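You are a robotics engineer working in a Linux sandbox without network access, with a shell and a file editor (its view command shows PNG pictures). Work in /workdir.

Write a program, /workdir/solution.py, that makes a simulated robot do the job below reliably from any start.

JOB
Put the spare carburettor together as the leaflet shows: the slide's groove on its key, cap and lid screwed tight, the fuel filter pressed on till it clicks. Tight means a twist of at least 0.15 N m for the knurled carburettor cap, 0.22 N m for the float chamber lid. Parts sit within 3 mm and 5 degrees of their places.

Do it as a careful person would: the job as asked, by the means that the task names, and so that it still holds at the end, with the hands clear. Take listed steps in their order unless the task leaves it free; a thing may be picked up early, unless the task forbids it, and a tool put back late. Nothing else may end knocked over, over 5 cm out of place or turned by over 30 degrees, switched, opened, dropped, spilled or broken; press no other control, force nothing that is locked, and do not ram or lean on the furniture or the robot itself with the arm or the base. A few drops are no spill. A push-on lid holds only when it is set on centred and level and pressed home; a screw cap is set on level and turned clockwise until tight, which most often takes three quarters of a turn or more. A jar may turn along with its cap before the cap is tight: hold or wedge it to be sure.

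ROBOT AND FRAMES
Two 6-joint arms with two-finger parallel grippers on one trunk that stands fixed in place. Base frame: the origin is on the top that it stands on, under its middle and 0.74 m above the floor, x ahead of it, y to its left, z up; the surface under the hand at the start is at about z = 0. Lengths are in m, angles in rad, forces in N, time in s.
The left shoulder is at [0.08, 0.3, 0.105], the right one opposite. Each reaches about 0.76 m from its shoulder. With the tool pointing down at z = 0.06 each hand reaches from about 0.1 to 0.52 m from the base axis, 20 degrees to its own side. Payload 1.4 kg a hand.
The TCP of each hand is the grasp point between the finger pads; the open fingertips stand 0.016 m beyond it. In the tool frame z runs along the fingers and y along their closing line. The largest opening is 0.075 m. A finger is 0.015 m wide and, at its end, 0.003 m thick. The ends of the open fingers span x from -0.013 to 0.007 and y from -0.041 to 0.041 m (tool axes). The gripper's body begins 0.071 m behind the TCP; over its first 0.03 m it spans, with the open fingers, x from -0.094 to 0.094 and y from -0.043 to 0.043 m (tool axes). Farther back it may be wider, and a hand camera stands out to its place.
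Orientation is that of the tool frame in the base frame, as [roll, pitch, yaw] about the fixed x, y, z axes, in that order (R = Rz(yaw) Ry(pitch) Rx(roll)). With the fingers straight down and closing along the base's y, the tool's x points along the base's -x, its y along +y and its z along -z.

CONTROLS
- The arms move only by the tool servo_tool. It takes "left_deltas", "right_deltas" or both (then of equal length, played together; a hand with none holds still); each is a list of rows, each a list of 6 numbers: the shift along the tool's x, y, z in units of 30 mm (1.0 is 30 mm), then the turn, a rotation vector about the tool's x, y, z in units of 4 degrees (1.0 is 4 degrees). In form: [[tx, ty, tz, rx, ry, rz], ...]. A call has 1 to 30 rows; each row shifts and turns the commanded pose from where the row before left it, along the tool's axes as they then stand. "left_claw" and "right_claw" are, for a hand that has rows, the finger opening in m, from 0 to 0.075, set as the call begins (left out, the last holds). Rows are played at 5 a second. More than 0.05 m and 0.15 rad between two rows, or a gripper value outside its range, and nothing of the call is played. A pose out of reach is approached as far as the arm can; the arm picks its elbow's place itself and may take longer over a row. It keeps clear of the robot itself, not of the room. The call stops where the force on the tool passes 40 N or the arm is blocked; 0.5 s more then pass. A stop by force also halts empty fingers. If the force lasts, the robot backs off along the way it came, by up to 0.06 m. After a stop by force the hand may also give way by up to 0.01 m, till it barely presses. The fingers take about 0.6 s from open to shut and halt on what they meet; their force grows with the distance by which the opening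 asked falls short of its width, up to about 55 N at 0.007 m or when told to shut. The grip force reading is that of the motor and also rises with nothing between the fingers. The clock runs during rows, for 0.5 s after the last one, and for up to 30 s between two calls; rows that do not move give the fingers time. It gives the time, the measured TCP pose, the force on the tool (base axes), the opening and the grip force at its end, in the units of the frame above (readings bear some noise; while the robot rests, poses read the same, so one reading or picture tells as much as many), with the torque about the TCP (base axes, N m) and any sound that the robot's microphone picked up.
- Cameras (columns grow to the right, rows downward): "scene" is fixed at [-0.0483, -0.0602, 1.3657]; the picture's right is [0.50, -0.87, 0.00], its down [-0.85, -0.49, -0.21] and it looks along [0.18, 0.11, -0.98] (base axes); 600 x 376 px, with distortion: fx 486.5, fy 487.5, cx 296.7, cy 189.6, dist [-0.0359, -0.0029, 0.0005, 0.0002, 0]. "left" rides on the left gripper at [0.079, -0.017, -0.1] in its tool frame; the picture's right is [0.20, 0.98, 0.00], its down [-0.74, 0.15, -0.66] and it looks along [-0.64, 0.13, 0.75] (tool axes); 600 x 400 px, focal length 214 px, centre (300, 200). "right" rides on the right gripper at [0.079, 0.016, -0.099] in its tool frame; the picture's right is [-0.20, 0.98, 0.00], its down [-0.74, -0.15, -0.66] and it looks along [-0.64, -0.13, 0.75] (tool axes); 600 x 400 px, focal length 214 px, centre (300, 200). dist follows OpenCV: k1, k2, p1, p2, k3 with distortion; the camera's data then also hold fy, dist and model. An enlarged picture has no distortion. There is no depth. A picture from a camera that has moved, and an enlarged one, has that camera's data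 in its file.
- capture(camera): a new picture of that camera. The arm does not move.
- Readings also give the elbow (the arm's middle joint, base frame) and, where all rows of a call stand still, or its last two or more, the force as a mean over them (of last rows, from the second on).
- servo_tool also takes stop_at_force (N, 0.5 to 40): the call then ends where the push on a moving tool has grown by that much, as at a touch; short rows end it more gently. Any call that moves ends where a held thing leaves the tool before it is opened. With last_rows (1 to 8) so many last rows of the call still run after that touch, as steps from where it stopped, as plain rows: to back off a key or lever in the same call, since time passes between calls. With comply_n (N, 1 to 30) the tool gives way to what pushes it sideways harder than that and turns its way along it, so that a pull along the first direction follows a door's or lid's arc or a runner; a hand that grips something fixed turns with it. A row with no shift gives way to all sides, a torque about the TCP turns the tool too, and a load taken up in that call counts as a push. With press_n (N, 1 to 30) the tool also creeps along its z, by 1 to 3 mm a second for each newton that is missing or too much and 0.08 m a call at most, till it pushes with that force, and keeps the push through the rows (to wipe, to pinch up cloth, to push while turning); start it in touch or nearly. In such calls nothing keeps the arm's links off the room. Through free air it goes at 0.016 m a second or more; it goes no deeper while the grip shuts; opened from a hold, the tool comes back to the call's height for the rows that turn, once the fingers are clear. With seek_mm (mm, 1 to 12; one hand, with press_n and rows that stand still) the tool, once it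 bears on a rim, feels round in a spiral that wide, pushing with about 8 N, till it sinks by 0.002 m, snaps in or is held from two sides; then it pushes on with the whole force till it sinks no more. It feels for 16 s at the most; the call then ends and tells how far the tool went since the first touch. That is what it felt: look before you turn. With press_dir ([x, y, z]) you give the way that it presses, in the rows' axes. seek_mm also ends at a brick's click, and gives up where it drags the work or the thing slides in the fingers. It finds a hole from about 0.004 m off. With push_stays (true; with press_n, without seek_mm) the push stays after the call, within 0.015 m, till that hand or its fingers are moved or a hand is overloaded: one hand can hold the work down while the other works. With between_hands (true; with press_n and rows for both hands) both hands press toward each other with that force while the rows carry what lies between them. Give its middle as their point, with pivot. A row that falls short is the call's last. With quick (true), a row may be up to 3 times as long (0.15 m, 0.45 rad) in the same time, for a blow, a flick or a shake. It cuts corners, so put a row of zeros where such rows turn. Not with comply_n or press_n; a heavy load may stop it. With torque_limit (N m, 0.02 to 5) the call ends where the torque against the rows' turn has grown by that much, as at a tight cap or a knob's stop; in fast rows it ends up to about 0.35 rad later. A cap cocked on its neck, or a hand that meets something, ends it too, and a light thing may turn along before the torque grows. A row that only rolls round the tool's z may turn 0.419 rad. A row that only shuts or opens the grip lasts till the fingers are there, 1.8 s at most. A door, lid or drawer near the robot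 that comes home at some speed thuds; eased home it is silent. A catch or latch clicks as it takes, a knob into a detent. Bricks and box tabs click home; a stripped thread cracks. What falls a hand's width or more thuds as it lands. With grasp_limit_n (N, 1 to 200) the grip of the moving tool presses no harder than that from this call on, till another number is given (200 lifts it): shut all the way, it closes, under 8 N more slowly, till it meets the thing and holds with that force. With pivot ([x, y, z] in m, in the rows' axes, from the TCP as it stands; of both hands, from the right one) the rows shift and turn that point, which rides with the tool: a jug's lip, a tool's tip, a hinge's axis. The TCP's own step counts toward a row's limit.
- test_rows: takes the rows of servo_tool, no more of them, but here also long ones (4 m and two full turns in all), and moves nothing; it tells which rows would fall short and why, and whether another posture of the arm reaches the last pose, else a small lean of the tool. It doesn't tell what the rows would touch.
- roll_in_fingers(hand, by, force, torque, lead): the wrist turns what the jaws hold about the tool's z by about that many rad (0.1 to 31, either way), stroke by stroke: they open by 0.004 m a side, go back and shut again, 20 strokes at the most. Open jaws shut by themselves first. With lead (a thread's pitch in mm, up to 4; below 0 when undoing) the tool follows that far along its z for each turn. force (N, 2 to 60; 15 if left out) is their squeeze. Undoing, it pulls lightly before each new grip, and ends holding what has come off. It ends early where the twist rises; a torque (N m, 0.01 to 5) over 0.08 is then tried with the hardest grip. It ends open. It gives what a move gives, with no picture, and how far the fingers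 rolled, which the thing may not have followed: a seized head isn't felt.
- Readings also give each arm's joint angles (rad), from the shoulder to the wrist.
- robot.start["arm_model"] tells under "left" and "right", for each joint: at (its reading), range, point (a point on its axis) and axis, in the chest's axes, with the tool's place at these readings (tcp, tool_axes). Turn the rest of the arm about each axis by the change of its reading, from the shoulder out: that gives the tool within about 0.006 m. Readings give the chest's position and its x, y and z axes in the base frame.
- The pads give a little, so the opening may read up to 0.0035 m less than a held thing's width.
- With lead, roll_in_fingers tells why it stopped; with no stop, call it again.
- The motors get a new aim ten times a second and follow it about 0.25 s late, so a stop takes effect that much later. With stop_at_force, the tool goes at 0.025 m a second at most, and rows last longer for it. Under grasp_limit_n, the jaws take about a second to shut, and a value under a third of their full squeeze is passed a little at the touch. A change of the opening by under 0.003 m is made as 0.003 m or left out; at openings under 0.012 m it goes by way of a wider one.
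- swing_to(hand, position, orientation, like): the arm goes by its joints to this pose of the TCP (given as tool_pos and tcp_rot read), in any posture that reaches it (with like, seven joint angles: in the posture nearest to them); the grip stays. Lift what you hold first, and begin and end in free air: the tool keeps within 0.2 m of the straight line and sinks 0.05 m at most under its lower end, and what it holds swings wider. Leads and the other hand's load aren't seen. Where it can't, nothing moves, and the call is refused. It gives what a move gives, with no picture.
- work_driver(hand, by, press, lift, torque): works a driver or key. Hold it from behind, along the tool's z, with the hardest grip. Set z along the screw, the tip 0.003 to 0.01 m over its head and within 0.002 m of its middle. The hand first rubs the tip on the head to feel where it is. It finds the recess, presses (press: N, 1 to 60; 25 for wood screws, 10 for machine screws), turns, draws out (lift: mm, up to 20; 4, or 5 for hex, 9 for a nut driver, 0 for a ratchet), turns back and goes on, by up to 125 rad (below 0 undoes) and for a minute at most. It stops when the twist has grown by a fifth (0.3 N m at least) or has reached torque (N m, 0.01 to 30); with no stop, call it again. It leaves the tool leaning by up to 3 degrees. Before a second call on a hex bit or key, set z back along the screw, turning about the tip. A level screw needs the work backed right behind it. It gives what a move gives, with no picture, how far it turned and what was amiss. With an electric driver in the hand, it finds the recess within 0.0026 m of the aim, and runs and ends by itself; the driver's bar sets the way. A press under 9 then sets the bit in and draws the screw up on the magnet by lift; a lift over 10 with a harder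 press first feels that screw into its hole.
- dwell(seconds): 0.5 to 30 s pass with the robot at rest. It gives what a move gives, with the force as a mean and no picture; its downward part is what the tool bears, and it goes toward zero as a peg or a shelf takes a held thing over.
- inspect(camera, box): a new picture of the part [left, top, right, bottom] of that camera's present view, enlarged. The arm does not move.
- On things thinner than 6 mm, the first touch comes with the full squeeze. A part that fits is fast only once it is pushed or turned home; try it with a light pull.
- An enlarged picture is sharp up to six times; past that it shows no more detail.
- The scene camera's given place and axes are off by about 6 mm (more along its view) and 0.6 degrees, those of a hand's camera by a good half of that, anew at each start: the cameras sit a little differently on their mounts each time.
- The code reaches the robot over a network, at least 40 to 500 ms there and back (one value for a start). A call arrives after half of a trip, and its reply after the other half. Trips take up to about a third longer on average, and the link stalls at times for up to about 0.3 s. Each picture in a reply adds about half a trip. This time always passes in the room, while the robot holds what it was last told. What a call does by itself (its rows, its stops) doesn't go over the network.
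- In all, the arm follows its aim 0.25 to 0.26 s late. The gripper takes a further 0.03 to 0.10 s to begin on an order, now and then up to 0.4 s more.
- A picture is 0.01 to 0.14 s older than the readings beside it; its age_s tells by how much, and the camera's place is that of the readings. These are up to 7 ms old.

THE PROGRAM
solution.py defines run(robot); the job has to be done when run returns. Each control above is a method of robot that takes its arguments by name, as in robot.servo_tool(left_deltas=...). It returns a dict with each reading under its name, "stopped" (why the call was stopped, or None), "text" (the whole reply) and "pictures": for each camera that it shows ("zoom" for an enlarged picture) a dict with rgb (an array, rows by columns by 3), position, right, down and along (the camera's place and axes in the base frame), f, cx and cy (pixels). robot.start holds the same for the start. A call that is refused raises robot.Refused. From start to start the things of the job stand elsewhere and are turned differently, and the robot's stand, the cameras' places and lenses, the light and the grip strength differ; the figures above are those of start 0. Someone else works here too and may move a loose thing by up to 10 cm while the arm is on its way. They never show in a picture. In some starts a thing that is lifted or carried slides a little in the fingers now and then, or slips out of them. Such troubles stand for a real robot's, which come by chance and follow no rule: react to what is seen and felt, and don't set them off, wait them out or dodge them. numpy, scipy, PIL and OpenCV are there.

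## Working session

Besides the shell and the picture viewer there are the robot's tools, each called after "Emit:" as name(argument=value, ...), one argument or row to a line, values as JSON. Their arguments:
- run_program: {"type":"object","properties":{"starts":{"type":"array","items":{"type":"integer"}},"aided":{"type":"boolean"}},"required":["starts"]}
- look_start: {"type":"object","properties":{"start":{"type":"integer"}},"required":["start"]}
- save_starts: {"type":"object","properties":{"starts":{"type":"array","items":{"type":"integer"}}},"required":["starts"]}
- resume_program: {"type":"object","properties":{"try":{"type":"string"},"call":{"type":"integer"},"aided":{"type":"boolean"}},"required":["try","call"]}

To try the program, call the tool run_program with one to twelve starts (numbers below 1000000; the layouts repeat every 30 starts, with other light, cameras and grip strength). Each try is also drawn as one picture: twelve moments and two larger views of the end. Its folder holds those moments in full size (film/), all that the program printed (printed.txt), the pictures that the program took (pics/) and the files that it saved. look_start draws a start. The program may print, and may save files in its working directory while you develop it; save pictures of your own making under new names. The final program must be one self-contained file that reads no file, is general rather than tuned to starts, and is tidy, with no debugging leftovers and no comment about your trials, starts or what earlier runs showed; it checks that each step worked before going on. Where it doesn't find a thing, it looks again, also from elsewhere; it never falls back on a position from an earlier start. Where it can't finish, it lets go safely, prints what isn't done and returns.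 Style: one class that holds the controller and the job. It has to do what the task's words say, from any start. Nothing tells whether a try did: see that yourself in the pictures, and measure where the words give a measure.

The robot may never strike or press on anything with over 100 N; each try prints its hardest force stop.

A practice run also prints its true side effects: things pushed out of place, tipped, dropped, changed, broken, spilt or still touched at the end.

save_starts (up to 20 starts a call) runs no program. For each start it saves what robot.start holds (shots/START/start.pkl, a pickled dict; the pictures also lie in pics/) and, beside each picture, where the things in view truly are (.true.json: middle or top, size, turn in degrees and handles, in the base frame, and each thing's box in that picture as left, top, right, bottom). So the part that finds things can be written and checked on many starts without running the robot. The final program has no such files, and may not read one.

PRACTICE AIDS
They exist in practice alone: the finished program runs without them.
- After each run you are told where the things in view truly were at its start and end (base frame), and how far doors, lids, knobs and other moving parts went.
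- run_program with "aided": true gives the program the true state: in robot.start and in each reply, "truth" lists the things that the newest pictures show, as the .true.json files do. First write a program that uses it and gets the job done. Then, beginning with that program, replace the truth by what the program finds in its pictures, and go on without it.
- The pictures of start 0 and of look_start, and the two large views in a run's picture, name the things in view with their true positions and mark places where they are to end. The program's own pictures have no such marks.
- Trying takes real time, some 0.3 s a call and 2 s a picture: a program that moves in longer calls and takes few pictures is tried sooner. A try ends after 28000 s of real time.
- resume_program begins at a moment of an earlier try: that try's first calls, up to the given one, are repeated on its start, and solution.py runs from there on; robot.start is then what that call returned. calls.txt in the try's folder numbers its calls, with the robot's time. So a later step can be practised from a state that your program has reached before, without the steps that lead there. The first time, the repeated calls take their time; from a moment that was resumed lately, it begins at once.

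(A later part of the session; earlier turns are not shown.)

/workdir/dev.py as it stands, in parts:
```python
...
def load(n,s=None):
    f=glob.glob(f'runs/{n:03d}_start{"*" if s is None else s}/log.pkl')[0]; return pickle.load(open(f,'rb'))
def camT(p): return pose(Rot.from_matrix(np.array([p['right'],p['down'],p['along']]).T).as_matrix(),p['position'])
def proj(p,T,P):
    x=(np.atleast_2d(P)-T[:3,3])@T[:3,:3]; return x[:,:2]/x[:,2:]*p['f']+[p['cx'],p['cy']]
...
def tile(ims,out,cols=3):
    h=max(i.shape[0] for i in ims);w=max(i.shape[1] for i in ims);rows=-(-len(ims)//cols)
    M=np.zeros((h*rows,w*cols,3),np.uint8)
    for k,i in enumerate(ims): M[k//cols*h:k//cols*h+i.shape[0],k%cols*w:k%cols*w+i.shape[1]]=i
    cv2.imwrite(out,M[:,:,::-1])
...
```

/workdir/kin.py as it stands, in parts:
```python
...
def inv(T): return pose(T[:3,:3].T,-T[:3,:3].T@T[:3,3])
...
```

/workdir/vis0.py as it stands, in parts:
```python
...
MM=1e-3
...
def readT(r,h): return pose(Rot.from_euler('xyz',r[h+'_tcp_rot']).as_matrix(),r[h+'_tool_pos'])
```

View /workdir/start0/pics/000_scene.png

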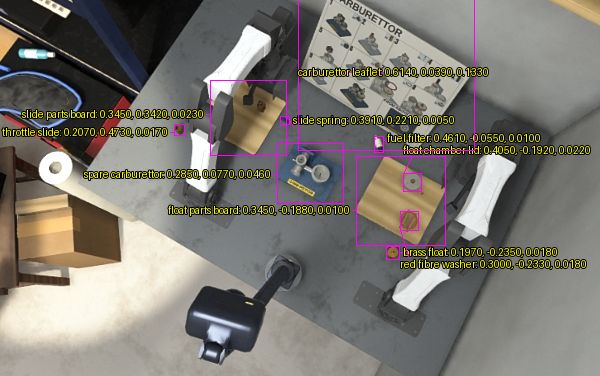

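```bash
cd /workdir && cat e4.py; echo ------; cat t7.py; echo ------; cat e3.py; ls runs v | head -120
```

```text
def jmove(b,h,T):
    k=b.kin[h]; q0,_=k.ik(b.cmd[h],b.q(h)); q1,_=k.ik(T); n=int(np.abs(q1-q0).max()/0.06)+1; rows=[];P=b.cmd[h]
    for i in range(1,n+1):
        Q=k.fk(q0+(q1-q0)*i/n); rows+=b.rows(P,Q); P=Q
    for i in range(0,len(rows),30): b.r=b.robot.servo_tool(**{h+'_deltas':rows[i:i+30]})
    b.cmd[h]=P; print(q1,b.q(h))
def run(robot):
    b=Base(robot); h='right'
    sc=robot.start['pictures']['scene']; P=np.array([0.48,-0.3,0.25])
    y=np.array(sc['position'])-(P-[0.08,0,0]); y/=np.linalg.norm(y); z=np.array([1.,0,-.3]); z-=y*(z@y); z/=np.linalg.norm(z)
    b.move(h,tool([0.42,-0.3,0.25],0,40))
    for tag,yy in(('a',y),('b',np.cross(y,z))):
        R=np.array([np.cross(yy,z),yy,z]).T
        jmove(b,h,pose(R,P))
        b.move(h,b.cmd[h],claw=0.02,wait=5)
        for c,half in((P-z*.09,75),(P,16)):
            x=np.array([sc['right'],sc['down'],sc['along']])@(c-sc['position']); u=sc['cx']+sc['f']*x[0]/x[2]; v=sc['cy']+sc['f']*x[1]/x[2]
            b.shot('scene',[max(0,u-half*1.6),max(0,v-half),min(600,u+half*1.6),v+half],tag)
    b.save()
------
from vis0 import *
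data=pickle.load(open('v/d5b.pkl','rb'))
sets=[]
def tw(w,p,c): return np.r_[np.cross(w,c-p),w]
for s in(0,1,5):
  st=pickle.load(open(f'shots/{s}/start.pkl','rb'))
  for h in('left','right'):
    k=Kin(st['arm_model'][h],np.array(st['chest position']))
    D=[d for d in data if d['s']==s and d['gr'][0]['hand']==h and d['sc']>0.5 and len(d['gr'])>1]
    C=inv(readT(st,h))@camT(st['pictures'][h]); rows=[];qp=None
    for d in D:
        r=d['gr'][0]['r']; T=readT(r,h); q,e=k.ik(T,np.array(r[h+'_joint angles'])[J])
        cam=camT(d['gr'][0]['pic']); true=at(*d['c'])@inv(d['X']); E=true@inv(cam); c=np.r_[d['c'],55]*MM
        y=np.r_[E[:3,:3]@c+E[:3,3]-c,logr(E[:3,:3])]
        F,Jm,P=k.fk(q,True); A=Jm[3:].T; f={}
        Js=np.array([tw(A[j],P[j],c) for j in range(6)]).T
        f['off']=Js*.03
        R=T[:3,:3]
        f['mountp']=np.r_[R,np.zeros((3,3))]*.003
        f['mountr']=np.array([tw(R[:,j],cam[:3,3],c) for j in range(3)]).T*.006
        f['toolr']=np.array([tw(R[:,j],T[:3,3],c) for j in range(3)]).T*.03
        f['toolp']=np.r_[R,np.zeros((3,3))]*.01
        f['basep']=np.r_[np.eye(3),np.zeros((3,3))]*.005
        f['baser']=np.array([tw(np.eye(3)[j],P[0],c) for j in range(3)]).T*.02
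        f['len']=np.array([np.r_[P[j+1]-P[j],0,0,0] for j in(1,2,3)]).T*.02
        f['gain']=Js*(q-k.at)*.02
        f['sin']=np.c_[Js*np.sin(q),Js*np.cos(q)]*.02
        mass=[(0.5*(P[1]+P[2]),1.2,1),(.5*(P[2]+P[3]),1,2),(P[4],.4,3),(P[5],.9,5)]
        tau=np.array([sum(np.cross(p-P[j],[0,0,-9.8*m])@A[j] for p,m,l in mass if l>=j) for j in range(6)])
        f['sag']=Js*tau*np.array([0,.005,.005,.03,.03,.03])
        f['sagsign']=Js*np.tanh(tau/.1)*.01
        f['back']=Js*(np.sign(q-qp) if qp is not None else 0)*.005; qp=q
        u=np.cross(A[1],[0,0,1])
        f['yawframe']=np.array([np.r_[u,0,0,0]*.005,np.r_[A[1],0,0,0]*.005,tw(u,P[1],c)*.02]).T
        f['skew']=np.array([tw(np.cross(A[j],A[j-1] if j in(4,5) else v)/1,P[j],c) for j,v in((2,[0,0,1.]),(2,u),(3,[0,0,1.]),(3,u),(4,0),(5,0))]).T*.01
        f['scale']=np.r_[cam[:3,3]-c,0,0,0][:,None]*.01
        f['tcprot']=np.array([tw(v,T[:3,3],c) for v in(u,A[1],np.array([0,0,1.]))]).T*.03
        f['tcprotb']=np.array([tw(v,T[:3,3],c) for v in np.eye(3)]).T*.03
        rows.append((y,f))
    sets.append(rows)
sd=np.array([.3e-3]*3+[.002,.002,.001])
def ev(keys,show=False):
    tot=0;R=[]
    for rows in sets:
        A=np.vstack([np.hstack([f[k] for k in keys])/sd[:,None] for y,f in rows]); y=np.concatenate([y/sd for y,f in rows])
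        H=A.T@A+np.eye(A.shape[1]); x=np.linalg.solve(H,A.T@y); r=y-A@x
        tot+=r@r+x@x+np.linalg.slogdet(H)[1]; R.append(r.reshape(-1,6)*sd)
        if show:
            i=0;print(len(rows),R[-1].std(0)*[1e3,1e3,1e3,57.3,57.3,57.3])
            for k in keys: n=rows[0][1][k].shape[1]; print('    ',k,x[i:i+n]); i+=n
    return tot,np.vstack(R).std(0)*[1e3,1e3,1e3,57.3,57.3,57.3]
if __name__=='__main__':
  keys=['off','mountp','mountr']; allk=list(sets[0][0][1])
  print(ev(keys))
  for it in range(6):
    sc=sorted((ev(keys+[k])[0],k) for k in allk if k not in keys); print([(k,int(v)) for v,k in sc[:6]]); keys.append(sc[0][1]); print(keys,ev(keys))
  ev(keys[:7],True)
------
def run(robot):
    b=Base(robot)
    names={'left':['throttle slide','jet needle','slide spring','knurled carburettor cap'],'right':['brass float','red fibre washer','float chamber lid','fuel filter']}
    for h,sg in(('left',1),('right',-1)):
        home=b.cmd[h].copy()
        bd=np.array(b.truth['slide parts board' if h=='left' else 'float parts board']['centre'])
        b.move(h,tool([bd[0]-0.05,bd[1],0.10],0))
        for gap in(0.075,0.05,0.025,0.0):
            b.move(h,b.cmd[h],claw=gap,wait=6); b.shot(h,None,f'f{gap}'); b.shot(h,[195,130,405,270],f'f{gap}')
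            if gap==0: b.shot(h,[250,140,350,207],f'f{gap}')
        b.move(h,tool([0.33,0.3*sg,0.15],0),claw=0.075)
        for t in robot.capture(camera=h).get('truth',[]): b.truth[t['name']]=t
        for n in names[h]:
            if n not in b.truth: continue
            c=np.array(b.truth[n]['centre']); az=np.degrees(np.arctan2(c[1]-.3*sg,c[0]-.06))
            for yaw,back,z in((-90,0.0,.085),(-30,0.035,.085),(30,-0.03,.085),(90,0.02,.085)):
                R=tool([0,0,0],az+yaw); p=c+R[:3,:3]@[-back,0,0]; p[2]=z
                T=pose(R[:3,:3],p)
                if b.kin[h].margin(T)<0.02 or p[0]>0.47: continue
                b.move(h,T); b.zoom(h,c,45,n)
            T=b.cmd[h].copy();T[2,3]=0.13; b.move(h,T)
        b.move(h,home)
    b.save()
runs:
002_start0
003_start0
004_start0
005_start0
005_start1
005_start5
006_start0
006_start1
006_start3
007_start1
008_start10
009_start10

v:
a.png
b.png
c.png
d5.pkl
d5b.pkl
g.pkl
g1.pkl
g2.pkl
g3.pkl
x4.pkl
```

```bash
cd /workdir && python3 - <<'E'
import pickle,json,glob,numpy as np
st=pickle.load(open('shots/0/start.pkl','rb'))
print(st['arm_model'])
for s in range(20):
    T={}
    for f in glob.glob(f'shots/{s}/pics/*.true.json'):
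        d=json.load(open(f))
        for t in (d if isinstance(d,list) else d.get('things',d)):
            T[t['name']]=t
    if s==0: print(T['throttle slide'])
    out=[]
    for n,k in (('spare carburettor','C'),('throttle slide','sl'),('jet needle','nd'),('slide spring','sp'),('knurled carburettor cap','cap'),('brass float','fl'),('red fibre washer','wa'),('float chamber lid','lid'),('fuel filter','fi')):
        t=T.get(n)
        if t is None: out.append(k+':-'); continue
        c=t.get('centre') or t.get('middle') or t.get('top')
        out.append('%s:%d,%d,%d t%s%s'%(k,c[0]*1000,c[1]*1000,c[2]*1000,t.get('tilt',''),(' y%s'%t.get('yaw')) if k in('fi','sl') else ''))
    print(s,' | '.join(out))
E
```

```text
{'left': {'at': [0.00454, 0.43057, 0.0, 1.32977, 1.37497, 1.56818, 0.00593], 'range': [[-2.58309, 3.01942], [-1.53589, 2.05949], [0.0, 0.0], [0.03491, 3.05433], [-1.53589, 1.53589], [0.03491, 3.10669], [-2.05949, 2.05949]], 'point': [[0.06, 0.3, -0.0409], [0.08, 0.2999, 0.0], [0.08, 0.2999, 0.0], [0.1902, 0.2994, 0.2399], [0.4421, 0.2983, 0.2527], [0.4821, 0.2981, 0.1789], [0.4428, 0.2982, 0.1434]], 'axis': [[0.0, 0.0, -1.0], [0.0045, 1.0, 0.0], [0.0, 0.0, 0.0], [0.0045, 1.0, 0.0], [0.0045, 1.0, 0.0], [1.0, -0.0045, 0.0062], [-0.0062, 0.0027, 1.0]], 'slides': [False, False, False, False, False, False, False], 'tcp': [0.3996, 0.2978, 0.0121], 'tool_axes': [[-1.0, -0.0014, -0.0062], [-0.0014, 1.0, -0.0027], [0.0062, -0.0027, -1.0]]}, 'right': {'at': [0.00419, 0.43424, 0.0, 1.27112, 1.43082, 1.56643, 0.00541], 'range': [[-2.58309, 3.01942], [-1.53589, 2.05949], [0.0, 0.0], [0.03491, 3.05433], [-1.53589, 1.53589], [0.03491, 3.10669], [-2.05949, 2.05949]], 'point': [[0.06, -0.3, -0.0409], [0.08, -0.2999, 0.0], [0.08, -0.2999, 0.0], [0.1911, -0.2994, 0.2395], [0.4419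, -0.2984, 0.2661], [0.4818, -0.2982, 0.1923], [0.4425, -0.2982, 0.1568]], 'axis': [[0.0, 0.0, 1.0], [-0.0042, 1.0, 0.0], [0.0, 0.0, 0.0], [-0.0042, 1.0, 0.0], [-0.0042, 1.0, 0.0], [-1.0, -0.0042, -0.0053], [0.0053, 0.0044, -1.0]], 'slides': [False, False, False, False, False, False, False], 'tcp': [0.3992, -0.2976, 0.0256], 'tool_axes': [[-1.0, 0.0013, -0.0053], [0.0013, 1.0, 0.0044], [0.0053, 0.0044, -1.0]]}}
{'name': 'throttle slide', 'centre': [0.207, 0.473, 0.017], 'size': [0.02, 0.02, 0.034], 'yaw': -106.0, 'tilt': 0, 'foot_top_z': [0.0, 0.034]}
0 C:285,77,46 t0 | sl:207,473,17 t0 y-106.0 | nd:385,297,33 t0 | sp:391,221,5 t90 | cap:- | fl:197,-235,18 t0 | wa:300,-233,18 t0 | lid:405,-192,22 t0 | fi:461,-55,10 t90 y-133.0
1 C:235,27,46 t0 | sl:242,366,26 t0 y-124.0 | nd:- | sp:390,193,13 t0 | cap:335,174,13 t0 | fl:140,-191,18 t0 | wa:250,-283,18 t0 | lid:178,-264,18 t12 | fi:285,-97,10 t90 y102.0
2 C:235,27,46 t0 | sl:437,430,17 t0 y-107.0 | nd:335,247,33 t0 | sp:321,133,13 t0 | cap:447,357,13 t0 | fl:367,-114,18 t0 | wa:230,-292,18 t0 | lid:225,-141,21 t20 | fi:143,-247,10 t90 y68.0
3 C:235,27,46 t0 | sl:394,316,10 t89 y-80.0 | nd:316,288,33 t0 | sp:410,284,13 t0 | cap:376,161,13 t0 | fl:382,-93,18 t0 | wa:236,-274,18 t0 | lid:138,-144,13 t0 | fi:423,-255,10 t90 y-159.0
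4 C:285,77,46 t0 | sl:411,209,17 t0 y27.0 | nd:385,297,33 t0 | sp:223,287,13 t0 | cap:468,380,13 t0 | fl:266,-58,18 t0 | wa:273,-251,18 t0 | lid:486,-221,13 t0 | fi:305,-326,10 t90 y47.0
5 C:235,-23,46 t0 | sl:436,229,17 t0 y-179.0 | nd:- | sp:278,133,13 t0 | cap:210,222,22 t0 | fl:362,-291,27 t0 | wa:250,-333,18 t0 | lid:155,-400,13 t0 | fi:350,-149,10 t90 y-64.0
6 C:285,27,46 t0 | sl:325,398,26 t0 y42.0 | nd:364,303,33 t0 | sp:349,341,22 t0 | cap:405,320,22 t0 | fl:266,-381,18 t0 | wa:300,-283,18 t0 | lid:391,-229,22 t0 | fi:220,-278,10 t90 y101.0
7 C:285,-73,46 t0 | sl:240,342,17 t0 y-25.0 | nd:385,147,33 t0 | sp:263,160,22 t0 | cap:428,237,22 t0 | fl:186,-429,18 t0 | wa:300,-383,18 t0 | lid:190,-283,13 t0 | fi:280,-208,10 t90 y-29.0
8 C:285,77,46 t0 | sl:455,241,17 t0 y-93.0 | nd:385,297,33 t0 | sp:272,350,22 t0 | cap:361,200,13 t0 | fl:202,-118,18 t0 | wa:300,-233,18 t0 | lid:427,-28,13 t0 | fi:358,-130,19 t90 y126.0
9 C:235,77,46 t0 | sl:334,323,26 t0 y-25.0 | nd:- | sp:305,405,22 t0 | cap:306,506,19 t26 | fl:286,-71,18 t0 | wa:254,-266,18 t0 | lid:343,-227,22 t0 | fi:248,-342,11 t86 y-90.0
10 C:285,27,46 t0 | sl:213,224,17 t0 y23.0 | nd:422,292,33 t0 | sp:425,321,22 t0 | cap:382,287,22 t0 | fl:440,-283,18 t0 | wa:215,-318,18 t0 | lid:260,-125,13 t0 | fi:474,-221,10 t90 y57.0
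11 C:285,-73,46 t0 | sl:283,299,26 t0 y-175.0 | nd:372,167,33 t0 | sp:355,204,22 t0 | cap:493,259,13 t0 | fl:238,-199,18 t0 | wa:300,-383,18 t0 | lid:461,-193,13 t0 | fi:364,-463,10 t90 y-29.0
12 C:185,27,46 t0 | sl:194,337,26 t0 y-42.0 | nd:- | sp:376,296,13 t0 | cap:288,228,22 t0 | fl:337,-165,27 t0 | wa:200,-283,18 t0 | lid:153,-393,13 t0 | fi:209,-175,19 t90 y-62.0
13 C:285,27,46 t0 | sl:195,408,17 t0 y23.0 | nd:385,247,33 t0 | sp:199,264,13 t0 | cap:485,302,13 t0 | fl:229,-137,23 t27 | wa:265,-290,18 t0 | lid:305,-124,20 t19 | fi:202,-229,19 t90 y12.0
14 C:285,27,46 t0 | sl:299,381,26 t0 y-7.0 | nd:383,297,33 t0 | sp:408,399,22 t0 | cap:449,248,18 t18 | fl:466,-259,18 t0 | wa:261,-318,18 t0 | lid:424,-95,13 t0 | fi:388,-274,19 t90 y157.0
15 C:285,-73,46 t0 | sl:307,342,17 t0 y-116.0 | nd:385,147,33 t0 | sp:443,71,13 t0 | cap:462,271,13 t0 | fl:403,-243,27 t0 | wa:300,-383,18 t0 | lid:484,-326,13 t0 | fi:217,-350,10 t90 y-167.0
16 C:285,-23,46 t0 | sl:215,191,17 t0 y71.0 | nd:385,197,33 t0 | sp:279,379,13 t0 | cap:389,341,22 t0 | fl:274,-207,27 t0 | wa:296,-326,18 t0 | lid:195,-358,13 t0 | fi:488,-163,10 t90 y80.0
17 C:235,-23,46 t0 | sl:214,225,26 t0 y-36.0 | nd:335,197,33 t0 | sp:442,248,13 t0 | cap:218,381,13 t0 | fl:245,-147,18 t0 | wa:- | lid:391,-137,13 t0 | fi:314,-423,19 t90 y-161.0
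18 C:285,77,46 t0 | sl:189,310,17 t0 y134.0 | nd:385,297,33 t0 | sp:425,322,22 t0 | cap:450,488,13 t0 | fl:268,-59,18 t0 | wa:281,-293,18 t0 | lid:437,-48,13 t0 | fi:337,-352,11 t86 y-153.0
19 C:285,127,46 t0 | sl:- | nd:346,391,33 t0 | sp:274,378,22 t0 | cap:398,491,18 t20 | fl:266,-22,18 t0 | wa:298,-215,18 t0 | lid:387,-81,22 t0 | fi:314,-109,19 t90 y83.0
```

```bash
cd /workdir && python3 - <<'E'
from vis0 import *
ims=[]
for s in (0,1,3):
    L=load(6,s)
    F=[e for e in L if e['tag'].startswith('f0') ]
    print([(e['hand'],e['tag'],e['box'],e['r'][e['hand']+'_finger_gap']) for e in F][:9])
    if s==0:
        ims+=[e['pic']['rgb'] for e in F if e['hand']=='left' and e['box'] is not None and e['tag'] in('f0.075','f0.025','f0.0')]
    if s==3:
        ims+=[e['pic']['rgb'] for e in F if e['hand']=='right' and e['box'] is not None and e['tag'] in('f0.025','f0.0')][:2]
tile(ims,'v/a.png',3)
E
```

```text
[('left', 'f0.075', None, 0.075), ('left', 'f0.075', [195, 130, 405, 270], 0.075), ('left', 'f0.05', None, 0.05), ('left', 'f0.05', [195, 130, 405, 270], 0.05), ('left', 'f0.025', None, 0.025), ('left', 'f0.025', [195, 130, 405, 270], 0.025), ('left', 'f0.0', None, 0.0), ('left', 'f0.0', [195, 130, 405, 270], 0.0), ('left', 'f0.0', [250, 140, 350, 207], 0.0)]
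[('left', 'f0.075', None, 0.0751), ('left', 'f0.075', [195, 130, 405, 270], 0.0751), ('left', 'f0.05', None, 0.05), ('left', 'f0.05', [195, 130, 405, 270], 0.05), ('left', 'f0.025', None, 0.0252), ('left', 'f0.025', [195, 130, 405, 270], 0.0252), ('left', 'f0.0', None, 0.0), ('left', 'f0.0', [195, 130, 405, 270], 0.0), ('left', 'f0.0', [250, 140, 350, 207], 0.0)]
[('left', 'f0.075', None, 0.075), ('left', 'f0.075', [195, 130, 405, 270], 0.075), ('left', 'f0.05', None, 0.0499), ('left', 'f0.05', [195, 130, 405, 270], 0.0499), ('left', 'f0.025', None, 0.025), ('left', 'f0.025', [195, 130, 405, 270], 0.025), ('left', 'f0.0', None, 0.0), ('left', 'f0.0', [195, 130, 405, 270], 0.0), ('left', 'f0.0', [250, 140, 350, 207], 0.0)]
```

View /workdir/v/a.png

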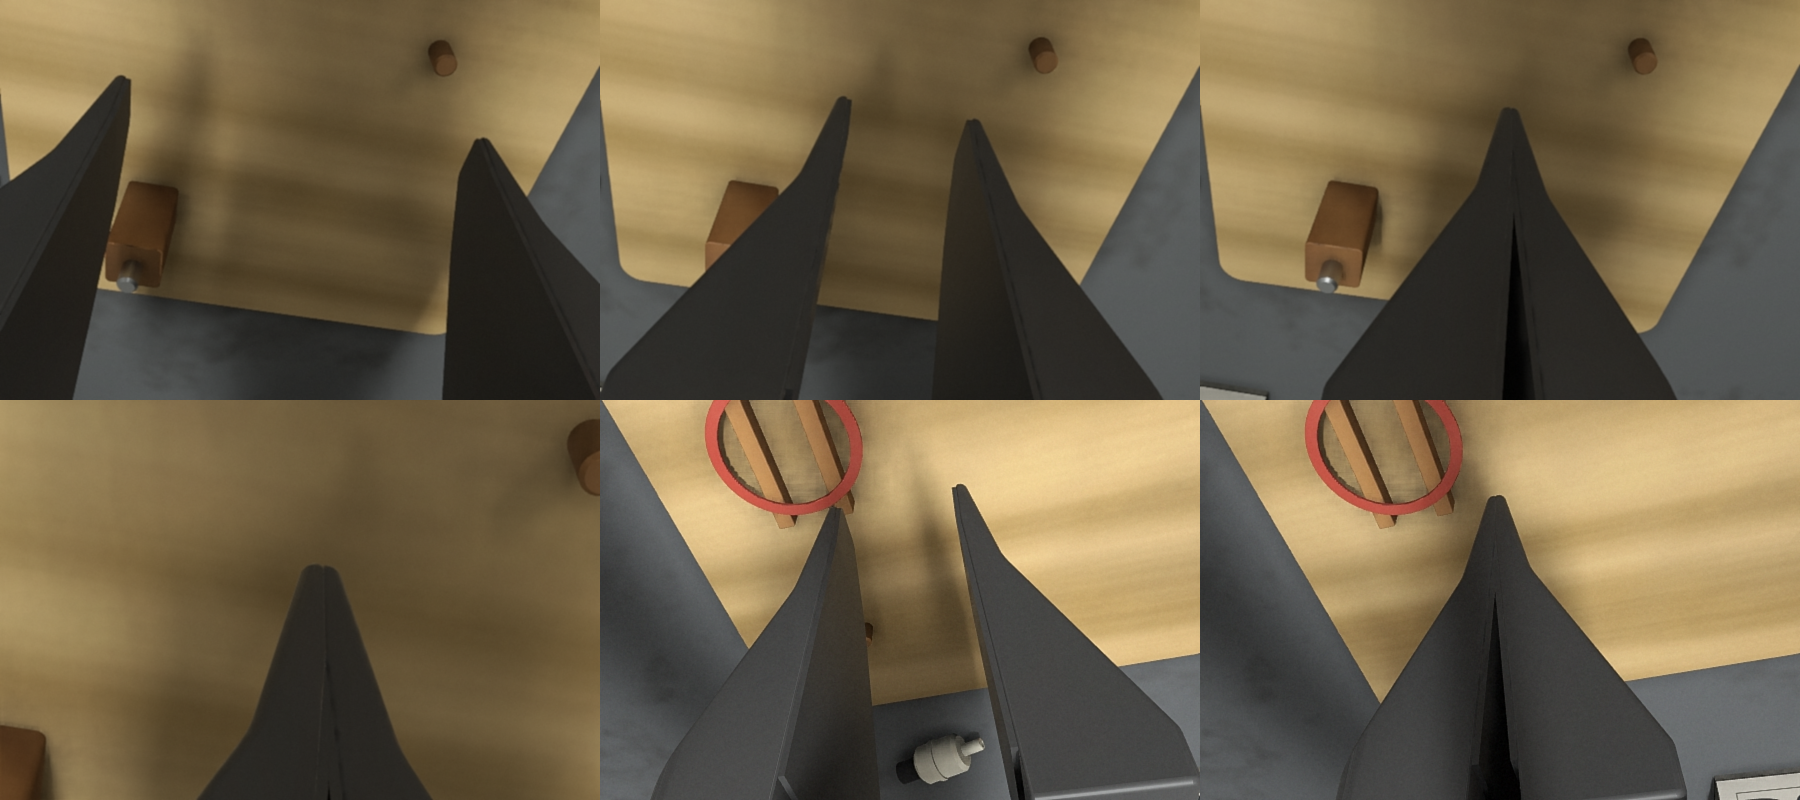

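```bash
cd /workdir && python3 - <<'E'
from vis0 import *
# average view of fingers, rectified on plane x=7 (front face) and y=+-37.5 (inner face)
ims=[]
for h in('left','right'):
    acc=[]
    for s in range(20):
        st=pickle.load(open(f'shots/{s}/start.pkl','rb')); p=st['pictures'][h]
        M=inv(readT(st,h))@camT(p)
        if s<4: print(h,M[:3,3]*1000,M[:3,2])
        acc.append(p['rgb'].astype(float))
    med=np.median(acc,0).astype(np.uint8); ims.append(med)
    sg=1 if h=='left' else -1
    y,z=np.meshgrid(np.arange(-75,75,.25),np.arange(25,-75,-.25))
    for P in (np.stack([7+0*y,y,z],-1),np.stack([y-50,37.5*sg+0*y,z],-1)):
        uv=proj(p,M,P.reshape(-1,3)*MM).reshape(y.shape+(2,)).astype(np.float32)-.5
        im=cv2.remap(med,uv[...,0],uv[...,1],cv2.INTER_CUBIC); im=np.clip(im*1.8,0,255).astype(np.uint8)
        im[20::40,::4]=(0,255,0); im[::4,20::40]=(0,255,0); im[100,:]=(255,0,0); im[:,300]=(255,0,0)
        ims.append(im)
tile(ims,'v/a.png',3)
E
```

```text
left [ 79.54 -16.63 -98.4 ] [-0.64  0.13  0.76]
left [ 79.62 -16.63 -98.08] [-0.64  0.13  0.76]
left [ 78.26 -16.35 -97.62] [-0.64  0.13  0.75]
left [ 78.32 -16.32 -98.09] [-0.64  0.13  0.75]
right [  78.62   15.24 -100.81] [-0.64 -0.14  0.75]
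right [  78.23   15.34 -100.74] [-0.64 -0.13  0.76]
right [  79.07   18.08 -101.06] [-0.64 -0.13  0.75]
right [  80.23   17.73 -100.37] [-0.64 -0.13  0.75]
```

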